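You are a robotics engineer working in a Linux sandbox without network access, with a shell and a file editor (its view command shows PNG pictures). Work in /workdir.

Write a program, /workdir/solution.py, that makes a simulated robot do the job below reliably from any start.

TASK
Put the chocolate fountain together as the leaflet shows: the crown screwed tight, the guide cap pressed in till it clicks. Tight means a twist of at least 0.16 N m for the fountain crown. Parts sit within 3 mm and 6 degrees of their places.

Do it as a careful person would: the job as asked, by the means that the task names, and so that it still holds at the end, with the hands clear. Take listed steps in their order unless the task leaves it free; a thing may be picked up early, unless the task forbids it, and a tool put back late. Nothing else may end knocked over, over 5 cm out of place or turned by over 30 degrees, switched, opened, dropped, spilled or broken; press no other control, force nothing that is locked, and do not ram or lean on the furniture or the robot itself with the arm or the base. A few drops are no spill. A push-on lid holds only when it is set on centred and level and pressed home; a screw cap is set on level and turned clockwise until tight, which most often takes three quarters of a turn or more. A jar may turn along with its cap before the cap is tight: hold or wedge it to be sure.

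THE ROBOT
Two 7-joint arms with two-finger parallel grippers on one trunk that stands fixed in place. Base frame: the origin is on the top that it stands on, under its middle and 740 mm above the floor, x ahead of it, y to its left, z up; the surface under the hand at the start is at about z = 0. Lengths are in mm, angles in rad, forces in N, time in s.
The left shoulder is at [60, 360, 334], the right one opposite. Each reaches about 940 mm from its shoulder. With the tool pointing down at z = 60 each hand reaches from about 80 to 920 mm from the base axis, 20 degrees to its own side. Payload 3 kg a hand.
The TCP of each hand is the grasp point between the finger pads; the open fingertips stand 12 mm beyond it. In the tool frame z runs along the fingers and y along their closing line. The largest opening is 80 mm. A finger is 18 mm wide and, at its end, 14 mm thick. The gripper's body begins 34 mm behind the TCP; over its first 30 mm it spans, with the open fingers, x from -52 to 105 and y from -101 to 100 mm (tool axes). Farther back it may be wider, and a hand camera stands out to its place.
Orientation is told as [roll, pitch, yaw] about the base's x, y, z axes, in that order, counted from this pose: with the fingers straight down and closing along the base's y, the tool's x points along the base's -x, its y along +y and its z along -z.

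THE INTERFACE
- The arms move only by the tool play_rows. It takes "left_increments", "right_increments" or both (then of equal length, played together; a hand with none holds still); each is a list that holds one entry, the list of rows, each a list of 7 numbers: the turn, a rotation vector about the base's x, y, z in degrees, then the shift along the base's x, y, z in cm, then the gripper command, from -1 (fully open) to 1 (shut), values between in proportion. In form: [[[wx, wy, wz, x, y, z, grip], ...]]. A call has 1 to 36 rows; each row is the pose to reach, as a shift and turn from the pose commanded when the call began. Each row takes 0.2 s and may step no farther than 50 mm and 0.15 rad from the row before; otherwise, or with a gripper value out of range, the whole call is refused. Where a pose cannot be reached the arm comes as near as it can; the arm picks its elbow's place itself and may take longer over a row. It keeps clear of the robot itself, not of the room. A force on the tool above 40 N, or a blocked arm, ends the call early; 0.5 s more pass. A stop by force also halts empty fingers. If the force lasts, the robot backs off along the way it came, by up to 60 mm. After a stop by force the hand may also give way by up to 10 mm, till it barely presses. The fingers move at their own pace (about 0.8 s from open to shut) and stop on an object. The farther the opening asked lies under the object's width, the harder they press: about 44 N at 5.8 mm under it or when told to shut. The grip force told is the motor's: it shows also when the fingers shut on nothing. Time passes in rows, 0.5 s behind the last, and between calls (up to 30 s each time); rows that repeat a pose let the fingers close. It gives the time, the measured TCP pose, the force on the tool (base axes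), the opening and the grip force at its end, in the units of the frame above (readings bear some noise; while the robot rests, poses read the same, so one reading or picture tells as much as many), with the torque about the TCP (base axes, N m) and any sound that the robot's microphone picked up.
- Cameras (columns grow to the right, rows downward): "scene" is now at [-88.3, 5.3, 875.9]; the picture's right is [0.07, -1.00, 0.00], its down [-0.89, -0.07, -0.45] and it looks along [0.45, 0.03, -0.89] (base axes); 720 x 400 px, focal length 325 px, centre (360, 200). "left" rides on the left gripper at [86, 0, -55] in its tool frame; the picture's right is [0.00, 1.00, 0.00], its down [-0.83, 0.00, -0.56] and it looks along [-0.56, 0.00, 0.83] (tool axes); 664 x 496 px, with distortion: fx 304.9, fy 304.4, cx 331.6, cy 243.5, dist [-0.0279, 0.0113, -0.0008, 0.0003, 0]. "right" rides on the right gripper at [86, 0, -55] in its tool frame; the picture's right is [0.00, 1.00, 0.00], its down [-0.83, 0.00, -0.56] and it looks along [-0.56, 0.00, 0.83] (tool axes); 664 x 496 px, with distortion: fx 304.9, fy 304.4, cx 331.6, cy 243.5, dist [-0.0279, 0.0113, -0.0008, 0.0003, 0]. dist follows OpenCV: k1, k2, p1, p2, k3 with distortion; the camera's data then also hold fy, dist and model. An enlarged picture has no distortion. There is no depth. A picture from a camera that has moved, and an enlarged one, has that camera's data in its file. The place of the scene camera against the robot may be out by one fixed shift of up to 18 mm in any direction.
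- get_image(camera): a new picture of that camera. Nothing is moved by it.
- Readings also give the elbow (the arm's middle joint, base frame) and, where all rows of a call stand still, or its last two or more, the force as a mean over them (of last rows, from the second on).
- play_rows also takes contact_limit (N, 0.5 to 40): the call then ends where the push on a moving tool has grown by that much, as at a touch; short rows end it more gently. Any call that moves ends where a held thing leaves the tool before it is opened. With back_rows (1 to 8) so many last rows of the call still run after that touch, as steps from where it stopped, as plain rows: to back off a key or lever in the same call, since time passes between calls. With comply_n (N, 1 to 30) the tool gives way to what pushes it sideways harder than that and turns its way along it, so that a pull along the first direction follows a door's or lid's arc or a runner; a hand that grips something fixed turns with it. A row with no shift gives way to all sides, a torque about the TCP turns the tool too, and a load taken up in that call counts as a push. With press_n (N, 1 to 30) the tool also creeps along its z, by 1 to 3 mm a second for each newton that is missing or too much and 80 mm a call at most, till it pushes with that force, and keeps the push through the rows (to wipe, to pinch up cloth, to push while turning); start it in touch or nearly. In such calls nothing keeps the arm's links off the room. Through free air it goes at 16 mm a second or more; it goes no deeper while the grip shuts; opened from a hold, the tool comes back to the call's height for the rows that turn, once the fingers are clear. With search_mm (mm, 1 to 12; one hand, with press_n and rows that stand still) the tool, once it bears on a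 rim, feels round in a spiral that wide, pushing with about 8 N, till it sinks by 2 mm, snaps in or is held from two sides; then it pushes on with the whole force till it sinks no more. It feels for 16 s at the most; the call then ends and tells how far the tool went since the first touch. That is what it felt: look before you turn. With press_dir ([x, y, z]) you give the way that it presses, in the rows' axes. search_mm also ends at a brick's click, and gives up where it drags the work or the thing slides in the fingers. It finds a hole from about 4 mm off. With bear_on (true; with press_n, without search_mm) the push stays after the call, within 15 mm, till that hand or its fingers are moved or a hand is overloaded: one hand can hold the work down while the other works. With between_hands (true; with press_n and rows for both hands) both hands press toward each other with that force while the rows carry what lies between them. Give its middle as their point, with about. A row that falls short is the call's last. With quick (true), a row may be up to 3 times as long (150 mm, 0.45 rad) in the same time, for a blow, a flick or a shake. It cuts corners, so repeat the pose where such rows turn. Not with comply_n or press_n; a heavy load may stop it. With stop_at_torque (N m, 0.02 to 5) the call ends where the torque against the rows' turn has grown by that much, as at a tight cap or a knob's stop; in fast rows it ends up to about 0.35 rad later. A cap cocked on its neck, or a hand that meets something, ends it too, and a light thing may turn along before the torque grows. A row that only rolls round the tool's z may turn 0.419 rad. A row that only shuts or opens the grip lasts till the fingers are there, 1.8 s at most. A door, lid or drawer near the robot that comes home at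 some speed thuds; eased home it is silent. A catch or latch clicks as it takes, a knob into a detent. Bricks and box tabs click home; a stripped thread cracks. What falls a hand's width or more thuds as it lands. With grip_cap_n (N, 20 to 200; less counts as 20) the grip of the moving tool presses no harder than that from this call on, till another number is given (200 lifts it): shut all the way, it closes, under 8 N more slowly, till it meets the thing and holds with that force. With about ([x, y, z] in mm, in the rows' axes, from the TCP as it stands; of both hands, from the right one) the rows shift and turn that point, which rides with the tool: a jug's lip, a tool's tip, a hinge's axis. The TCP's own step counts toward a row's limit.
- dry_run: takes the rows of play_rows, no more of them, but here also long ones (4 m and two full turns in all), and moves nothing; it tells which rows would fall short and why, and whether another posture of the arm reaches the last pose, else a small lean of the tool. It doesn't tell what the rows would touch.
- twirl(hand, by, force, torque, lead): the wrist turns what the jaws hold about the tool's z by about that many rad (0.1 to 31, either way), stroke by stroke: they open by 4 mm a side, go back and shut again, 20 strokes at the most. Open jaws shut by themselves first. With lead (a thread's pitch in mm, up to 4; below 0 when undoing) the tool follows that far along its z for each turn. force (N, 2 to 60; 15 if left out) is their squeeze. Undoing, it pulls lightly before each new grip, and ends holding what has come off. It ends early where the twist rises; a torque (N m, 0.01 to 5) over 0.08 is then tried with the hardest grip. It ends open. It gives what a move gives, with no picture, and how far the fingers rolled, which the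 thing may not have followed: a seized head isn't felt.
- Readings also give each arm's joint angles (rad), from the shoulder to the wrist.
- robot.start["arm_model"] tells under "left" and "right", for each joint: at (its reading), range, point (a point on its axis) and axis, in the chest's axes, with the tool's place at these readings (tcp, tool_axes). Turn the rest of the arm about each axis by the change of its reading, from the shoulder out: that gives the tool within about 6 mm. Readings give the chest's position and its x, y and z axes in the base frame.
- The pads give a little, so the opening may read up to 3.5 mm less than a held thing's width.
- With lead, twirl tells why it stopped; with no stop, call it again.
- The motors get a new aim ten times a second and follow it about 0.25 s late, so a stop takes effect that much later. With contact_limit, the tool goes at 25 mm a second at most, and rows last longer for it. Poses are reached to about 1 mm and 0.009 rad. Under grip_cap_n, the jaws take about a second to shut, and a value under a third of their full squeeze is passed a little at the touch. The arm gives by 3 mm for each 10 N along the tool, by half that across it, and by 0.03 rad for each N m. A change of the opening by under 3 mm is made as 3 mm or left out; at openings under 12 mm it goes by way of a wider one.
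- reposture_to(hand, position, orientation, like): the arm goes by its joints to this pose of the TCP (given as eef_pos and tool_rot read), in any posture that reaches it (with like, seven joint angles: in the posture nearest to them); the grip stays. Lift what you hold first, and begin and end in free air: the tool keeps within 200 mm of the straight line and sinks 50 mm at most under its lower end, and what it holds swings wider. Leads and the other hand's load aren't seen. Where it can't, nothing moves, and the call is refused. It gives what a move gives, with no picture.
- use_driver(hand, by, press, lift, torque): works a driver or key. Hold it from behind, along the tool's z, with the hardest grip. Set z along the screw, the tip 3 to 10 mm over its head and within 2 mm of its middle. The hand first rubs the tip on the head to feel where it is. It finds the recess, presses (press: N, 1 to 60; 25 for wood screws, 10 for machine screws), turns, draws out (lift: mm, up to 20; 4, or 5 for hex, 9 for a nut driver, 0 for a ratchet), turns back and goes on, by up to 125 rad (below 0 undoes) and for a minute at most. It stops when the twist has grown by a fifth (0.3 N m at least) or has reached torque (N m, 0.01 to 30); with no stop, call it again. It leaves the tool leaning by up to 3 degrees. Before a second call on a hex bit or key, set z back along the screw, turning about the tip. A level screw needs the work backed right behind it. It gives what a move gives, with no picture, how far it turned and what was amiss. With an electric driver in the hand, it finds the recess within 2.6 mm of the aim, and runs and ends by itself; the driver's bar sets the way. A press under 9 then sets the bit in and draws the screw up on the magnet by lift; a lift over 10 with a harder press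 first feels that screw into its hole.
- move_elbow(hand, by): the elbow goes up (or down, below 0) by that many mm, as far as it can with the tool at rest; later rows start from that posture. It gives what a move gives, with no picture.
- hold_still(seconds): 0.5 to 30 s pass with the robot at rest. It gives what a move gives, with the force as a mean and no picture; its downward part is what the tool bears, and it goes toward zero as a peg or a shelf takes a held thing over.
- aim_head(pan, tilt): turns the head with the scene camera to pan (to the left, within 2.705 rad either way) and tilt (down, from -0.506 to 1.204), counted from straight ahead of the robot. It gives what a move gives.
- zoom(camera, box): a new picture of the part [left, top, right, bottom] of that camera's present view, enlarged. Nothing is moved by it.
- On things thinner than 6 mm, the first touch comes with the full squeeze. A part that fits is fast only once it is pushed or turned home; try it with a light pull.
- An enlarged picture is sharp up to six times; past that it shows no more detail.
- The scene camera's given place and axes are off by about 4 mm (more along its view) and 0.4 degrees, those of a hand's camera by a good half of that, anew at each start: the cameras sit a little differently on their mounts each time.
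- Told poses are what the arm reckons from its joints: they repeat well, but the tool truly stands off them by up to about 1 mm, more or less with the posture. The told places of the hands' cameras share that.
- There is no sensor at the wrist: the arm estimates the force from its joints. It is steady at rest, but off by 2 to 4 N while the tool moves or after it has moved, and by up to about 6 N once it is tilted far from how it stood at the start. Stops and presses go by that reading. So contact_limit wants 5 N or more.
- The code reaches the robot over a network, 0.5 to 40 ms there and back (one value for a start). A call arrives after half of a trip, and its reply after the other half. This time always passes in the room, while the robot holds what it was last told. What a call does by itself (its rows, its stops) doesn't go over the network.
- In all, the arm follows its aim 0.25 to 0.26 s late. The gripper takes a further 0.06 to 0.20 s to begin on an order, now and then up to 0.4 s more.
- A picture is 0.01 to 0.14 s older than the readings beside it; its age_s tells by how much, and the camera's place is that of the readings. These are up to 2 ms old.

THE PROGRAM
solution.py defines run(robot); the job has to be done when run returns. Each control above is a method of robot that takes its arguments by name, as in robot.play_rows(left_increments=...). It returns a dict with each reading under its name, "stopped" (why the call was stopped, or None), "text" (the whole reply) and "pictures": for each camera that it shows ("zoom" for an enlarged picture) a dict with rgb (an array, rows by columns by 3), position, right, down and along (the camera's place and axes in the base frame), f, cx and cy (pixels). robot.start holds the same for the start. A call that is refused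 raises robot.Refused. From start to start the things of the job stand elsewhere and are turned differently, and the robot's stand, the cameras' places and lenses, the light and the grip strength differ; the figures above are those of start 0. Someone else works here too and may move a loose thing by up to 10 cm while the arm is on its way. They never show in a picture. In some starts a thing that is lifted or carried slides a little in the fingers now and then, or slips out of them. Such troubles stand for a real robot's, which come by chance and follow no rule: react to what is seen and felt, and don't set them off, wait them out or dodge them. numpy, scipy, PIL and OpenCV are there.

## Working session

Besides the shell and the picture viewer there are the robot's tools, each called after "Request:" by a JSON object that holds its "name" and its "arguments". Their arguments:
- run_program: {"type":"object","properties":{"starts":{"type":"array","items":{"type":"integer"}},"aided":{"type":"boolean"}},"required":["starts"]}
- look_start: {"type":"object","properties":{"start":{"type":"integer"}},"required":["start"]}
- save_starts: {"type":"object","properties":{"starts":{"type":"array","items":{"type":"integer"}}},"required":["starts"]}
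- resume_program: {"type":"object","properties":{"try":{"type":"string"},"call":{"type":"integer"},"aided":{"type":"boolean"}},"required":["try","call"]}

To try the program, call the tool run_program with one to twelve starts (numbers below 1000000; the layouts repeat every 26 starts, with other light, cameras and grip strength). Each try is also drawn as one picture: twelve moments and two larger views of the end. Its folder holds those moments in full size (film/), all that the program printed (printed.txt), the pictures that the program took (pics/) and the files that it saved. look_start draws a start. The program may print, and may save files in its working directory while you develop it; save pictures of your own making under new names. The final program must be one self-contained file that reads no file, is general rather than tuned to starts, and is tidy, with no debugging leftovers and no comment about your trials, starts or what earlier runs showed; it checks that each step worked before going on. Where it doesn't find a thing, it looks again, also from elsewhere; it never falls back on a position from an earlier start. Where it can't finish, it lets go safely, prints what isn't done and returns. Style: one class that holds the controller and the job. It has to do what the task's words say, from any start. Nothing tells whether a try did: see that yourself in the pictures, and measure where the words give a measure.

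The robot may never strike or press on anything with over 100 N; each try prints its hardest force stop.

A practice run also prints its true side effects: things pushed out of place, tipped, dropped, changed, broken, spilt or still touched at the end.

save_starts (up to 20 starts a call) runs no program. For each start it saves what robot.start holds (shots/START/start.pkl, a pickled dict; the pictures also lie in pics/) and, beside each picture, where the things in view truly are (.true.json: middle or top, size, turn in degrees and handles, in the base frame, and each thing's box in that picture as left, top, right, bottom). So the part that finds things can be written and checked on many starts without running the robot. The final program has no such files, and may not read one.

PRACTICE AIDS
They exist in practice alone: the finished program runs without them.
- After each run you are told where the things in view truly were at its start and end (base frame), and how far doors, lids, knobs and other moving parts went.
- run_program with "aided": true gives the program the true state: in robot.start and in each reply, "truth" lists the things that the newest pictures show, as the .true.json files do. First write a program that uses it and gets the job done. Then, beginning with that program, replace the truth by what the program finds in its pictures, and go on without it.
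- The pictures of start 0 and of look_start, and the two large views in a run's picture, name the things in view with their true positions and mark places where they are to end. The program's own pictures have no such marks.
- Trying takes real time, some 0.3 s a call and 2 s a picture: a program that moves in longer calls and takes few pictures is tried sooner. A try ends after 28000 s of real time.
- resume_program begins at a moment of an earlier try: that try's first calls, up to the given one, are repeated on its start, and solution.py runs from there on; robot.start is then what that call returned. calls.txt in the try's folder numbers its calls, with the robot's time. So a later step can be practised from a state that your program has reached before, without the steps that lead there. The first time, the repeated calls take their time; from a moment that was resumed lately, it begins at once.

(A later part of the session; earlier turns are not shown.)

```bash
        """Whether an arm reaches high enough over the fountain to fit the part."""
        return strain(arm, stance(arm, self.fountain.pose, self.fountain.shape.height + part.grip + 25, 0)) < 1.5

    # ------------------------------------------------------------ taking and setting down

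    def take(self, part):
        name = part.shape.name
        if not (part.seen and self.on_axis(part)):
            self.locate(part)
        plan = self.plan_grasp(part, self.arms)
        self.use(plan.arm)
        top = (*middle(part.shape, part.pose)[:2], skeleton(part.shape, part.pose)[:, 2].max())
        self.travel(self.viewpoint(top, top[2] + 45, 0, roll_of(plan.arm, plan.tool)), part.width + 18)
        if self.inspect(part, enough=0.3) < 0.72 or part.pose[2, 2] < 0.8:
            if not self.examine(part, part.pose, 0.55):
                raise RuntimeError(f"the {name} can't be made out")
        plan = self.plan_grasp(part, [self.arm])
        plan = plan if plan.cost < BARRED else self.plan_grasp(part, self.arms)
        part.exact = False
        if plan.cost >= BARRED:
            raise RuntimeError(f"no hand can get at the {name}")
        self.use(plan.arm)
        up = self.fountain.pose[:3, 2] if self.on_axis(part) else upward(plan.tool)
        self.travel(self.over(part, plan.tool, up, 10), part.width + 18)
        if self.feel_way(plan.tool) > 3:
            raise RuntimeError(f"the hand met something on its way to the {name}")
        self.set_opening(0)
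        if abs(self.gap() - part.width) > (5 if part.pose[2, 2] > 0.8 else 13):
            raise RuntimeError(f"the fingers did not close on the {name}")
        hold = np.linalg.inv(self.tool()) @ part.pose
        self.held, self.hold = part, moved(hold, -Y * apply(hold, Z * part.grip)[1])
        if part.shape is AUGER and len(self.fixtures) == 1:
            self.fixtures.append((PEG, part.pose))
        self.move([moved(self.tool(), 40 * up)], 10)

    @staticmethod
    def over(part, tool, up, gap):
        """The tool drawn back till its fingertips are a gap over the part."""
        return moved(tool, ((skeleton(part.shape, part.pose) @ up).max() + gap
                            - (apply(tool, fingers(part.width)) @ up).min()) * up)

    def plan_grasp(self, part, arms):
        """The easiest way to take a part: along its axis where there is room, else aslant."""
        floor = skeleton(part.shape, part.pose)[:, 2].min()
        for leans in ([0], leans_for(part)):
            options = []
            for arm in arms:
                detour, serves = effort(arm, part.pose[:3, 3]) + 0.3 * (arm is not self.arm), self.serves(arm, part)
                for lean, roll in product(leans, np.linspace(-3.1, 3.1, 41)):
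                    tool = stance(arm, part.pose, grip_height(part, lean), roll, lean)
                    if tool[2, 2] < -0.5:
                        tips = apply(tool, fingers(part.width + 18))
                        lift = max(0, (np.maximum(self.grounded(tips)[:, 2], floor) + 2 - tips[:, 2]).max())
                        cost = detour + 5 * (lean != 0 or not serves) + 4 * abs(lean) + lift / 4 + BARRED * (lift > 9)
                        options.append((cost, arm, moved(tool, lift * upward(tool))))
            plan = self.easiest(options, part.width + 18, part)
            if plan.cost < 6:
                break
        return plan

    def set_aside(self):
        """Puts the held part down, as upright as the hand allows, where it is easy to take and to fit."""
        part, shape = self.held, self.held.shape
        self.inspect_hold()
        lean = angle(self.hold[:3, 2], -Z)
        tilt = next((tilt for tilt in ((0, np.pi / 2) if slender(shape) else np.arange(0, lean, 0.1))
                     if abs(lean - tilt) < 1.2 and apply(self.lowered(0 * Z, 0, tilt), HAND)[:, 2].min() > 8), lean)
        size = bulk(shape) if tilt else shape.radius
        spots = apply(self.board, box((size - 365, size - 125, 0), (365 - size, 125 - size, 0), 25))
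        low, high = (np.minimum(self.from_things(spots + rise * Z), self.from_trunk(spots + rise * Z))
                     for rise in (0, PALM + 10 + (0 if tilt else part.grip)))
        efforts = {arm.name: np.array([effort(arm, spot) for spot in spots]) for arm in self.arms}
        cost = (np.maximum(size + 35 - low, 0) / 3 + np.maximum(110 - high, 0) / 15 + efforts[self.arm.name]
                + np.min([efforts[arm.name] + 9 * (not self.serves(arm, part)) for arm in self.arms], axis=0)
                + np.linalg.norm(spots - self.tool()[:3, 3], axis=1) / 1000)
        tool = self.easiest([(cost[k], self.arm, self.lowered(spots[k], yaw, tilt)) for k in np.argsort(cost)[:30]
                             for yaw in np.arange(16) * np.pi / 8], part.width + 14).tool
        self.travel(moved(tool, 25 * Z))
        if self.feel_way(moved(tool, -4 * Z)) > 12:
            raise RuntimeError(f"the spot for the {shape.name} is not free")
        self.release(upward(tool))

    def lowered(self, spot, yaw, tilt):
        """The tool pose in which the held part, tilted so as to right the hand, just touches down on a spot."""
        shape, tool = self.held.shape, pose(turn=Z * yaw) @ np.linalg.inv(self.hold)
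        tool = moved(tool, turn=tilt * unit(swing(tool[:3, 2], -Z)))
        lowest = apply(tool, np.vstack([skeleton(shape, self.hold), fingers(self.gap())]))[:, 2].min()
        return moved(tool, spot - (*middle(shape, tool @ self.hold)[:2], lowest))

    def release(self, up):
        """Takes the push off first, or a finger that still bears on the part would drag it along."""
        part, push = self.held, self.readings[self.arm.name + "_force"] @ up
        part.pose = self.tool() @ self.hold
        self.follow([moved(self.tool(), (GIVE * max(push, 0) + 0.5) * up)])
        self.held = None
        self.set_opening(part.width + 14)
        self.move([self.over(part, self.tool(), up, 18)], 15)

    # ------------------------------------------------------------ fitting

    def insert(self, part):
        """Lines the held part up over the fountain, lowers it as far as it goes and lets go."""
        top = self.fountain.shape.height
        above = top + (25 if part.shape.keyed else 12)
        self.aim(part, above)
        if not self.inspect_hold():
            return self.set_aside()
        axis, seat = self.fountain.pose[:3, 2], self.fountain.pose @ pose(Z * part.seat)
        yaw = heading((self.tool() @ self.hold)[:3, 0] @ seat[:3, :3])
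        tool = seat @ pose(turn=Z * (yaw - part.shape.keyed * wrap(yaw, np.pi / 2))) @ np.linalg.inv(self.hold)
        self.move([moved(tool, (height - part.seat) * axis) for height in (above, top + 3)], 25)
        self.settle(moved(tool, (top + 3 - part.seat) * axis))
        # The palm must stay over the auger's tip, so the lower rings slide the last of their way down the tube.
        lowest = max(-2, top + 3 - PALM - self.height_of(tool))
        goal, allowed = moved(tool, lowest * axis), max(0, part.play - lowest) + 2
        if self.feel_way(goal) > allowed and self.coax(part, goal) > allowed:
            raise RuntimeError(f"the {part.shape.name} did not go on")
        return self.release(axis)

    def aim(self, part, above):
        """Holds the part beside the fountain's top, and measures that top with the same camera."""
        for _ in range(3):
            if not self.fountain.exact:
                self.measure_base()
            yaws = np.arange(0, 2 * np.pi, np.pi / (2 if part.shape.keyed else 12))
            tools = [self.fountain.pose @ pose(Z * above, Z * yaw) @ np.linalg.inv(self.hold) for yaw in yaws]
            tool = self.easiest([(0, self.arm, tool) for tool in tools], part.width + 14).tool
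            beside = [moved(tool, side * (part.shape.radius + 28) * tool[:3, 1]) for side in (-1, 1)]
            self.travel(min(beside, key=lambda option: strain(self.arm, option)
                            + np.linalg.norm((option - self.tool())[:2, 3]) / 100))
            if self.inspect_top():
                return
        raise RuntimeError("the fountain's top can't be made out")

    def coax(self, part, goal):
        """Pushes lightly while turning a keyed part to and fro, or while feeling round with a plain one."""
        start, axis = self.tool(), self.fountain.pose[:3, 2]
        if part.shape.keyed:
            for yaw in np.radians([3, -3, 6, -6, 9, -9, 12, -12]):
                sunk = self.height_of(start) - self.height_of(self.tool())
                if sunk < 4:
                    self.follow([moved(start, -sunk * axis, yaw * axis, self.fountain.pose[:3, 3])], rest=3, press_n=6)
        else:
            self.follow([start], rest=3, press_n=8, search_mm=3)
        return self.feel_way(moved(self.tool(), (self.height_of(goal) - self.height_of(self.tool())) * axis))

    def height_of(self, where):
        """Height over the fountain's foot, along its axis."""
        return (where - self.fountain.pose)[:3, 3] @ self.fountain.pose[:3, 2]

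    def rise(self, part):
        return self.height_of(part.pose) - part.seat

    def wring(self, height, opening, force, stroke=STROKE, **limit):
        """Presses the fingertips on what is at this height and turns it clockwise by one stroke.

        Returns the height at the stroke's end and how far it turned.
        """
        axis = self.fountain.pose[:3, 2]
        over = stance(self.arm, self.fountain.pose, height + TIP + 8, roll_of(self.arm, self.tool()))
        if self.arm.opening != opening:
            self.travel(moved(over, 20 * axis), opening)
            self.move([over], 8)
        start = stance(self.arm, self.fountain.pose, height + TIP + 3, self.arm.side * stroke / 2)
        self.spin(self.arm.side * (roll_of(self.arm, start) - roll_of(self.arm, self.tool())))
        self.settle(start)
        self.follow([self.tool()], rest=4, press_n=force)
        if force > 20:
            drift = np.cross(axis, np.cross((self.tool() - start)[:3, 3], axis))
            self.follow([moved(self.tool(), -1.5 * drift)], press_n=force)
        self.spin(-stroke, press_n=force, **limit)
        sunk, push = height + TIP - self.height_of(self.tool()), self.readings[self.arm.name + "_force"] @ axis
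        turn = self.arm.side * (roll_of(self.arm, start) - roll_of(self.arm, self.tool()))
        self.follow([moved(self.tool(), (GIVE * max(push, 0) + 5 + sunk * (sunk > 7)) * axis)])
        if sunk > 7:
            raise RuntimeError("the fingertips slid off what they were turning")
        return height - sunk, turn

    def seat_tiers(self, part):
        """The upper tiers can catch on their spacers; turning the top one under a push settles both."""
        for force in (9, 9, 14, 9, 14, 18):
            if part.seen and self.rise(part) > 1.2:
                height = self.height_of(part.pose) + 15
                for _ in range(2):
                    height = self.wring(height, 44, force)[0]
                self.move([moved(self.tool(), 45 * self.fountain.pose[:3, 2])], 15)
                self.inspect_seat(part)
        if not part.seen or self.rise(part) > 2.8:
            raise RuntimeError("the tiers do not settle")

    def tighten_crown(self, part):
        """Runs the crown down, then tightens it under a hard push, which keeps the tube from turning along."""
        height, tight = self.height_of(part.pose) + CROWN.height, False
        for _ in range(8):
            before, height = height, self.wring(height, 36, 11)[0]
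            if before - height < 0.9 and height < part.seat + CROWN.height + 1.2:
                break
        height = self.wring(height, 36, 30, 1.5)[0]
        for margin in (1.6, 1.6, 1.6, 1.6, 1.3, 1.3, 1.1, 1.1):
            if not tight:
                height, turn = self.wring(height, 36, 30, 1.5, stop_at_torque=margin * TIGHT)
                tight = turn < 1.2
        self.move([moved(self.tool(), 30 * self.fountain.pose[:3, 2])], 15)
        if not (self.is_seated(part, 1.5) and tight):
            raise RuntimeError("the crown is not tight on its seat")

    def press_cap(self, part):
        """Pushes on the cap's knob with the shut fingertips, ever harder, till it clicks."""
        axis = self.fountain.pose[:3, 2]
        touch = stance(self.arm, self.fountain.pose, part.seat + CAP.height + TIP, roll_of(self.arm, self.tool()))
        self.set_opening(0)
        self.travel(moved(touch, 12 * axis))
        self.feel_way(moved(touch, -3 * axis))
        for force, deeper in ((18, 0), (30, 0), (None, 3), (None, 7)):
            if not part.clicked:
                self.follow([moved(self.tool(), -deeper * axis)], rest=5, **({"press_n": force} if force else {}))
        self.follow([moved(self.tool(), 45 * axis)], 15)
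        if not (self.is_seated(part, 1.5) and part.clicked):
            raise RuntimeError("the cap has not clicked home")

    # ------------------------------------------------------------ finding things

    def survey(self):
        """With both arms out of the way, the head camera finds the board, the leaflet and the parts."""
        for self.arm in self.arms:
            self.park()
        self.call("aim_head", pan=0.0, tilt=1.05)
        self.learn_lens("scene", self.call("get_image", camera="scene"), pose())
        view = self.look((400, 0, 0), 450, camera="scene")
        guesses = [pose((450, 0, BOARD_TOP), Z * yaw) for yaw in np.arange(0, np.pi, 0.025)]
        board = search([view], BOARD, guesses, grid(240, 7), (10, 0.1, 0.001, 0.03), cropped=False)
        if board.match < 0.5:
            raise RuntimeError("the board can't be seen")
        view.known.append((BOARD, board.pose))
        guesses = [pose((300, 0, 0), Z * yaw) for yaw in np.arange(0, 2 * np.pi, 0.05)]
        leaflet = search([view], LEAFLET, guesses, grid(400, 7), (10, 0.1, 0.001, 0.05), cropped=False)
        self.board, self.fixtures = board.pose, [(LEAFLET, leaflet.pose)]
        self.take_stock([self.look(place, 215, camera="scene") for place in self.stations()], self.everywhere(), 0.5)
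        for part in self.parts:
            if not part.seen and self.fountain.seen:  # most likely the base hides it
                part.pose = moved(pose(self.fountain.pose[:3, 3]), 120 * unit(self.fountain.pose[:3, 3] * (1, 1, 0)))

    def measure_base(self):
        self.locate(self.fountain)
        height = max(210, self.fountain.shape.height + 60 + (self.held.grip if self.held else 0))
        self.travel(self.viewpoint(self.fountain.pose[:3, 3], height, 40 if self.held else 0))
        self.inspect(self.fountain)

    def stations(self):
        return apply(self.board, [(along, 0, 0) for along in (-290, 0, 290)])

    def everywhere(self):
        return apply(self.board, box((-400, -160, 0), (400, 160, 0), 81))

    def grounded(self, points):
        """The places on the board or the table under these points."""
        on_board = (abs(apply(np.linalg.inv(self.board), points)[:, :2]) < (396, 156)).all(1)
        return np.column_stack([points[:, :2], BOARD_TOP * on_board])

    def take_stock(self, views, places, enough):
        """Finds what the views should show: first where it was, then upright or leaning at these places."""
        loose = sorted(self.loose(), key=lambda part: PLAINEST_FIRST.index(part.shape.name))
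        wanted = [thing for thing in [self.fountain] + loose
                  if not thing.seen or min(off_centre(view, thing.pose[:3, 3]) for view in views) < 0.85]
        for stage, needed in enumerate((0.55, 0.7, enough)):
            for thing in [thing for thing in wanted if thing.seen or stage]:
                shape = thing.shape
                guesses = upright(shape, places) if stage else spun(shape, [thing.pose])
                guesses += leaning(shape, places) if stage == 2 else []
                doubt = (5, 3, 0.08 if stage == 2 else 0.02, 0.3)
                fit = search(views, shape, guesses, grid(50 if stage else 25, 2.5), doubt, cropped=False)
                thing.seen = fit.quality > needed
                if thing.seen:
                    wanted = [other for other in wanted if other is not thing]
                    if not thing.exact or np.linalg.norm((fit.pose - thing.pose)[:2, 3]) > 6:
                        thing.pose, thing.exact = fit.pose, False
                    for view in views:
                        view.known.append((shape, fit.pose))
                        view.solids.append((shape, fit.pose))

    def locate(self, thing):
        """Looks from above where the thing was; failing that, over the whole board, from two sides."""
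        rounds = [(self.stations(), roll, self.everywhere(), 0.58) for roll in (0.8, -1.2)]
        if thing.pose is not None:
            last = self.grounded(middle(thing.shape, thing.pose)[None])
            rounds.insert(0, (last, None, last + grid(160, 80), 0.66))
        for targets, roll, places, enough in rounds:
            views = [self.overlook(target, roll) for target in targets]
            self.take_stock(views, places, enough)
            if thing.seen or thing is not self.fountain and self.rummage(thing, views, places):
                return
        raise RuntimeError(f"the {thing.shape.name} can't be found")

    def rummage(self, part, views, places):
        """Looks for a part that has fallen over, or into the pan. Says whether it was found."""
        shape, fountain, guesses = part.shape, self.fountain, fallen(part.shape, self.grounded(places))
        for _ in range(2):
            fit = search(views, shape, guesses, grid(42, 2.5), ANY_WAY_UP, cropped=False)
            if fit.quality < 0.48:
                break
            if self.examine(part, fit.pose, 0.62):
                return True
            for view in views:
                view.known.append((shape, fit.pose))
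        view = self.overlook(apply(fountain.pose, 70 * Z), np.random.uniform(-1.5, 1.5), 120)
        view.traced.append((fountain.shape, fountain.pose))
        ring = apply(fountain.pose, 50 * round_about_z(np.arange(6) * np.pi / 3)[0])
        fit = search([view], shape, fallen(shape, ring, fountain), grid(30, 2.5), ANY_WAY_UP, cropped=False)
        return fit.quality > 0.42 and self.examine(part, fit.pose, 0.62)

    def overlook(self, place, roll=None, radius=190):
        """A view from high over a place; with no roll given, from where the fountain doesn't hide it."""
        self.turn_to(place)
        if roll is None:
            offset = (self.fountain.pose[:3, 3] - place)[:2]
            facing = wrap(self.arm.side * (heading(offset) - tool_yaw(self.arm, place, 0)))
            roll = np.clip(facing, -1.8, 1.8) if 40 < np.linalg.norm(offset) < 200 else 0.8
        self.travel(self.viewpoint(place, 310 + (self.held.grip if self.held else 0), 60, roll))
        return self.look(place, radius)

    def turn_to(self, place):
        if not self.held:
            self.use(min(self.arms, key=lambda arm: effort(arm, place) + 0.3 * (arm is not self.arm)))

    def viewpoint(self, place, height, back, roll=0.8):
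        """A pose in easy reach from which the hand's camera sees a place."""
        options = []
        for turn, further, rise in product(roll + np.linspace(-3, 3, 13), (0, 50, 100, 150), (0, 35, 90)):
            tool = stance(self.arm, pose((*place[:2], rise)), height, turn) @ pose(X * (back + further))
            options.append((2 * strain(self.arm, tool) + abs(turn - roll) + further / 50 + rise / 25, self.arm, tool))
        return self.easiest(options, 80).tool

    def calibrate(self):
        """Seen from three sides, a part seems to shift by the error in the camera's given place."""
        def worth(thing):
            awkward = strain(self.arm, stance(self.arm, thing.pose, 210, 0)) > 1 or thing.pose[2, 2] < 0.9995
            return thing.shape.radius - 100 * awkward

        mark = max((thing for thing in [self.fountain] + self.loose() if thing.seen), key=worth)
        rates, places = [], []
        for roll in (1.6, 0, -1.6):
            self.travel(stance(self.arm, pose(mark.pose[:3, 3]), max(165, mark.shape.height + 60), roll), 80)
            self.inspect(mark, 25, (-5, 0, 5))
            rates.append(np.hstack([np.eye(3)[:, :2], self.tool()[:3, :3]]))
            places.append(mark.pose[:3, 3] - BOARD_TOP * Z)
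        solution, misfit = np.linalg.lstsq(np.vstack(rates), np.hstack(places), rcond=None)[:2]
        if misfit[0] > 6:
            raise RuntimeError(f"the {mark.shape.name} did not keep still")
        self.arm.lens_error, mark.pose[:3, 3] = solution[2:], (*solution[:2], BOARD_TOP)

    # ------------------------------------------------------------ measuring things

    def close_ups(self, thing, where, slack=10):
        """A view of the whole thing and, for the auger, a closer one of its flight's end."""
        shape, others = thing.shape, self.solids(thing)
        views = [self.look(middle(shape, where), bulk(shape) + slack, others)]
        if shape is AUGER:
            views.append(self.look(apply(where, Z * (shape.height - 20)), 18 + slack, others))
        return views

    def inspect(self, thing, slack=10, rises=(0,), enough=0.55):
        """Measures a thing that stands under the hand. Returns how well it matched."""
        shape, doubt, shifts = thing.shape, (3, 3, 0.1, 0.2), grid(slack, 1.5)
        views, place = self.close_ups(thing, thing.pose, slack), [middle(shape, thing.pose)]
        fit = measure(views, shape, spun(shape, [moved(thing.pose, rise * Z) for rise in rises]), shifts, doubt)
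        if fit.match < 0.75:
            other = measure(views, shape, upright(shape, place) + leaning(shape, place), shifts, doubt)
            fit = max(fit, other, key=lambda fit: fit.match)
        thing.seen = thing.exact = fit.match > enough
        if not thing.seen:
            raise RuntimeError(f"the {shape.name} is not where it was")
        thing.pose = levelled(views, shape, fit.pose)
        return fit.match

    def examine(self, part, guess, enough):
        """Works out from two sides how a part lies. Says whether it is there."""
        shape, place, views = part.shape, middle(part.shape, guess), []
        self.turn_to(place)
        for roll in (0.9, -0.9):
            self.travel(self.viewpoint(place, place[2] + bulk(shape) + 70, 0, roll), 80)
            views.append(self.look(place, bulk(shape) + 16, self.solids(part)))
        under = self.grounded(place[None])
        guesses = [guess] + fallen(shape, under)
        if np.linalg.norm((place - self.fountain.pose[:3, 3])[:2]) < BASE.radius + bulk(shape):
            guesses += fallen(shape, under, self.fountain)
        fit = attitude(views, shape, guesses)
        part.seen = part.exact = fit.match > enough
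        if part.seen:
            part.pose = levelled(views, shape, fit.pose)
        return part.seen

    def inspect_hold(self):
        """Measures how the held part sits in the fingers. Says whether it could."""
        part, tool = self.held, self.tool()
        where, (across, closing, along) = tool @ self.hold, tool[:3, :3].T
        views = self.close_ups(part, where)
        fit = measure(views, part.shape, [where], grid(2, 1, across, along), (1, 1, 0.015, 0.1))
        if fit.match < 0.8:
            guesses = [moved(where, turn=closing * tip, about=tool[:3, 3]) for tip in np.linspace(-0.2, 0.2, 13)]
            slid = measure(views, part.shape, guesses, grid(9, 1, across, along), (1, 1, 0.03, 0.1))
            fit = slid if slid.match > fit.match + 0.05 else fit
        if fit.match > 0.45:
            self.hold = np.linalg.inv(tool) @ fit.pose
        return fit.match > 0.45

    def inspect_top(self):
        """Measures where the fountain's top is. Says whether it was there."""
        fountain, axis = self.fountain, self.fountain.pose[:3, 2]
        load = [(self.held.shape, self.tool() @ self.hold)]
        view = self.look(apply(fountain.pose, Z * (fountain.shape.height - 12)), 28, load)
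        fit = measure([view], fountain.shape, [fountain.pose], grid(6, 1), (2, 0.3, 1e-4, 0.1))
        fountain.seen = fountain.exact = fit.match > 0.4
        if fountain.seen:
            top = apply(fit.pose, Z * fountain.shape.height)
            where = moved(fit.pose, turn=swing(fit.pose[:3, 2], axis), about=top)
            fountain.pose = moved(where, -self.height_of(where) * axis)
        return fountain.seen

    def inspect_seat(self, part):
        """Measures a part that has been set on the fountain, from a second side if need be."""
        fountain, axis, roll = self.fountain, self.fountain.pose[:3, 2], roll_of(self.arm, self.tool())
        seat = moved(part.pose, -self.rise(part) * axis)
        top = apply(fountain.pose, Z * max(part.seat + part.shape.height, fountain.shape.height))
        for turn in (roll, roll - np.copysign(1.5, roll)):
            self.travel(self.viewpoint(top, top[2] + 30, 30, turn), 80)
            fit = measure(self.close_ups(part, seat, 14), part.shape, [seat], np.arange(-3, 14, 0.7)[:, None] * axis,
                          (0.5, 2, 0.01, 0.1))
            part.seen = fit.match > 0.5 and np.linalg.norm(np.cross(fit.pose[:3, 3] - top, axis)) < 3.5
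            if part.seen:
                part.pose = fit.pose
                return

    def is_seated(self, part, tolerance):
        self.inspect_seat(part)
        seated = part.seen and self.rise(part) < tolerance
        if seated and part.shape is AUGER:  # from now on its flight tells the fountain's yaw
            yaw = heading(part.pose[:3, 0] @ self.fountain.pose[:3, :3])
            self.fountain.pose = self.fountain.pose @ pose(turn=Z * yaw)
        return seated

    def learn_lens(self, camera, reply, carrier):
        view = view_of(reply["pictures"][camera])
        mount = pose(view.eye)
        mount[:3, :3] = view.axes
        self.lens[camera] = Record(mount=np.linalg.inv(carrier) @ mount, focal=view.focal, centre=view.centre,
                                   size=np.array(view.rgb.shape[1::-1]))

    def look(self, place, radius, solids=(), camera=None):
        """An enlarged view of a ball, from the working hand's camera unless another is named."""
        lens, carrier = self.lens[camera or self.arm.name], pose() if camera else self.tool()
        local = apply(np.linalg.inv(carrier @ lens.mount), place)
        scale = lens.focal / max(local[2], 1)
        half = lens.size / 2 * np.clip(2 * radius * scale / lens.size[1], 1 / 6, 0.99)
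        centre = np.clip(lens.centre + local[:2] * scale, half, lens.size - half)
        corners = np.hstack([centre - half, centre + half]).tolist()
        view = view_of(self.call("zoom", camera=camera or self.arm.name, box=corners)["pictures"]["zoom"])
        view.solids += solids
        if not camera:
            view.solids += [(FINGER, carrier @ pose((0, side * (self.gap() / 2 + 8), -PALM))) for side in (-1, 1)]
            if self.arm.lens_error is not None:
                view.eye -= carrier[:3, :3] @ self.arm.lens_error
        return view

    # ------------------------------------------------------------ keeping clear

    def easiest(self, options, opening, but=None):
        """The best of some (cost, arm, tool pose), counting also strain, turning and lack of room."""
        plans, best = [], Record(cost=np.inf)
        for cost, arm, tool in options:
            turn, stretch = abs(roll_of(arm, tool) - roll_of(arm, self.tool(arm))), strain(arm, tool)
            plans.append(Record(cost=cost + stretch + 0.1 * turn + BARRED * (stretch > 2.4), arm=arm, tool=tool))
        for plan in sorted(plans, key=lambda plan: plan.cost):
            if plan.cost >= best.cost:
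                break
            room = self.room(plan.arm, plan.tool, opening, but)
            plan.cost += 0.02 * max(0, 25 - room) ** 2 + BARRED * (room < 1.5)
            if plan.cost < min(best.cost, BARRED) and plan.tool[2, 2] > -0.95:
                plan.cost += BARRED * (not self.reaches(plan.arm, plan.tool))
            best = min(best, plan, key=lambda plan: plan.cost)
        return best

    def reaches(self, arm, tool):
        start = self.tool(arm)
        way = arc(arm, start, moved(tool, 80 * Z))[3::3] + [moved(tool, 80 * Z), tool]
        text = self.robot.dry_run(**self.rows(arm, start, way))["text"]
        return "fall short" not in text or arm is not self.arm and "other arm" in text

    def loose(self):
        return [part for part in self.parts if part is not self.held]

    def solids(self, but=None):
        return self.fixtures + [(thing.shape, thing.pose) for thing in [self.fountain] + self.loose()
                                if thing.pose is not None and thing is not but]

    def room(self, arm, tool, opening, but=None, body=HAND):
        """The gap that the hand and the forearm leave to everything else. Flat ground needs less of it."""
        body, wrist = apply(tool, body), wrist_of(arm, tool)
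        elbow = (wrist + arm.shoulder) / 2 + 230 * Z
        points = np.vstack([body, apply(tool, fingers(opening)), wrist, wrist + (elbow - wrist) / 4])
        girth = np.repeat([0, 60], [len(points) - 2, 2])
        return min((self.from_things(points, but) - girth).min(), self.from_trunk(body).min(),
                   2.5 * (body - self.grounded(body))[:, 2].min())

    def from_things(self, points, but=None):
        return np.min([np.full(len(points), 500)] + [distance(*solid, points) for solid in self.solids(but)], axis=0)

    def from_trunk(self, points):
        """Distance from the head's mast and from the pedestals, which widen into the shoulders."""
        girth = np.interp(points[:, 2], (180, 260), (108, 135))
        return np.min([np.hypot(*points[:, :2].T) - 45]
                      + [np.hypot(*(points - arm.shoulder)[:, :2].T) - girth for arm in self.arms], axis=0)

    def clear_height(self, tool, lowest, margin):
        """The first height from the lowest up where the hand and its load have a margin, else the roomiest."""
        body = np.vstack([HAND, skeleton(self.held.shape, self.hold)]) if self.held else HAND
        opening, options = max(self.gap(), self.arm.opening), []
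        for height in np.arange(lowest, max(440, lowest + 1), 15):
            room = self.room(self.arm, moved(tool, (height - tool[2, 3]) * Z), opening, body=body)
            if room > margin:
                return height
            options.append((height / 100 - room, height))
        return min(options)[1]

    # ------------------------------------------------------------ moving

    def use(self, arm):
        for self.arm in self.arms:
            if self.arm is not arm:
                self.park()
        self.arm = arm
        if arm.lens_error is None and any(thing.seen for thing in [self.fountain] + self.loose()):
            self.calibrate()

    def park(self):
        """Swings the arm aside, and further round if the other may need the room at its shoulder."""
        arm = self.arm
        crowded = any(part.seen and np.linalg.norm((part.pose[:3, 3] - arm.shoulder)[:2]) < 280 for part in self.parts)
        bearing = 1.5 if crowded else 0.7
        if arm.side * heading(self.tool()[:3, 3] - arm.shoulder) < bearing - 0.1:
            self.travel(stance(arm, pose(arm.shoulder, Z * arm.side * bearing) @ pose(520 * X), 20, 0.8))

    def travel(self, goal, opening=None):
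        """Goes to a pose by a way that keeps clear of everything. A part is carried no higher than it must be."""
        ends, way = np.array([self.tool()[:3, 3], goal[:3, 3]]), arc(self.arm, self.tool(), goal)
        self.arm.opening = opening or self.arm.opening
        lows, rises = [], []
        for tool in way:
            away = np.hypot(*(ends - tool[:3, 3])[:, :2].T)
            lows.append(max(ends[:, 2].min(), *(ends[:, 2] - np.maximum(away - 110, 0))) if self.held else tool[2, 3])
            rises.append(self.clear_height(tool, lows[-1], min(35, 8 + away.min() / 3)) - lows[-1])
        heights = lows + maximum_filter1d(rises, 3)
        heights = np.minimum(np.maximum.accumulate(heights), np.maximum.accumulate(heights[::-1])[::-1])
        self.move([moved(tool, (height - tool[2, 3]) * Z) for tool, height in zip(way, heights)] + [goal])

    def move(self, way, step=45):
        """A move through free air that has to arrive."""
        stopped = self.follow(way, step, rest=1)
        if stopped or np.linalg.norm((self.tool() - way[-1])[:3, 3]) > 10:
            raise RuntimeError(f"the {self.arm.name} hand did not get there ({stopped or 'out of reach'})")

    def settle(self, goal):
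        for _ in range(2):
            shift, turn = (self.tool() - goal)[:3, 3], turn_between(self.tool(), goal)
            if np.linalg.norm(shift) > 0.4 or np.linalg.norm(turn) > 0.005:
                self.follow([goal])

    def feel_way(self, goal):
        """Moves slowly till the goal or a touch. Returns how much of the way is left."""
        left = np.inf
        while left > 2.5:
            before, stopped = left, self.follow([goal], 4.9, contact_limit=7)
            left = np.linalg.norm((self.tool() - goal)[:3, 3])
            if not stopped or before - left < 1.5:
                break
        return left

    def spin(self, yaw, **options):
        """Rolls the tool about its own axis, anticlockwise as seen from above."""
        start = self.tool()
        way = [start @ pose(turn=-Z * turn) for turn in np.linspace(0, yaw, 2 + int(abs(yaw) / 0.35))[1:]]
        stopped = self.follow(way, turn_step=0.4, rest=1, **options)
        if stopped and "torque grew" not in stopped:
            raise RuntimeError("the hand was stopped while turning")

    def follow(self, way, step=45, turn_step=0.14, rest=0, **options):
        """Plays a way of tool poses. Returns why it was stopped, if it was."""
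        poses = [self.tool()]
        for goal in way:
            last = poses[-1]
            shift, turn = (goal - last)[:3, 3], turn_between(last, goal)
            count = 1 + int(max(np.linalg.norm(shift) / step, np.linalg.norm(turn) / turn_step))
            poses += [moved(last, shift * share, turn * share) for share in np.arange(1, count + 1) / count]
        poses += poses[-1:] * rest
        for first in range(0, len(poses) - 1, 36):
            rows = self.rows(self.arm, poses[first], poses[first + 1:first + 37])
            stopped = self.call("play_rows", **rows, **options)["stopped"]
            if self.held and (self.gap() < 0.5 * self.held.width or "left the tool" in (stopped or "")):
                self.lose_part()
            if stopped:
                return stopped
        return None

    def lose_part(self):
        """A part that slips out over the fountain's axis may have landed on its seat; else it is on the ground."""
        part, self.held = self.held, None
        part.pose, part.seen = self.tool() @ self.hold, False
        if not self.on_axis(part):
            part.pose = pose(self.grounded(part.pose[None, :3, 3])[0])
        raise RuntimeError(f"the {part.shape.name} slipped out")

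    @staticmethod
    def rows(arm, origin, way):
        rows = [[*np.degrees(turn_between(origin, where)), *(where - origin)[:3, 3] / 10, 1 - arm.opening / 40]
                for where in way]
        return {arm.name + "_increments": [np.array(rows).tolist()]}

    def set_opening(self, opening):
        self.arm.opening = opening
        self.follow([self.tool()])

    def call(self, name, **arguments):
        reply = getattr(self.robot, name)(**arguments)
        self.readings.update(reply)
        if self.parts and any(line.startswith("heard") and "snap" in line for line in reply["text"].splitlines()):
            self.parts[0].clicked = True
        return reply

    def tool(self, arm=None):
        name = (arm or self.arm).name
        turn = Rotation.from_euler("xyz", self.readings[name + "_tool_rot"]).as_rotvec()
        return pose(self.readings[name + "_eef_pos"], turn) @ DOWN

    def gap(self):
        return self.readings[self.arm.name + "_finger_gap"]


def run(robot):
    FountainBuilder(robot).run()
E
python3 - <<'E'
def sub(path, old, new, count=1):
    s=open(path).read(); assert s.count(old)>=1,(path,old); open(path,'w').write(s.replace(old,new,count))
sub('/workdir/src/a_geometry.py',"from types import","from itertools import product\nfrom types import")
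sub('/workdir/src/d_vision.py','''def attitude(views''','''def levelled(views, shape, where):
    """A measured pose, made exactly upright if it is nearly so."""
    if angle(where[:3, 2], Z) > 0.04:
        return where
    level = moved(where, turn=swing(where[:3, 2], Z), about=middle(shape, where))
    return refine(views, shape, level, (1, 1, 1e-4, 0.1), 0.8).pose


def attitude(views''')
E
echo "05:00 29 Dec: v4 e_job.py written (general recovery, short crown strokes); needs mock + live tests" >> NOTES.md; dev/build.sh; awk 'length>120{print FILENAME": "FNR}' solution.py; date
```

```text
1304 solution.py
solution.py: 280
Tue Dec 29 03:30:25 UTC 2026
```

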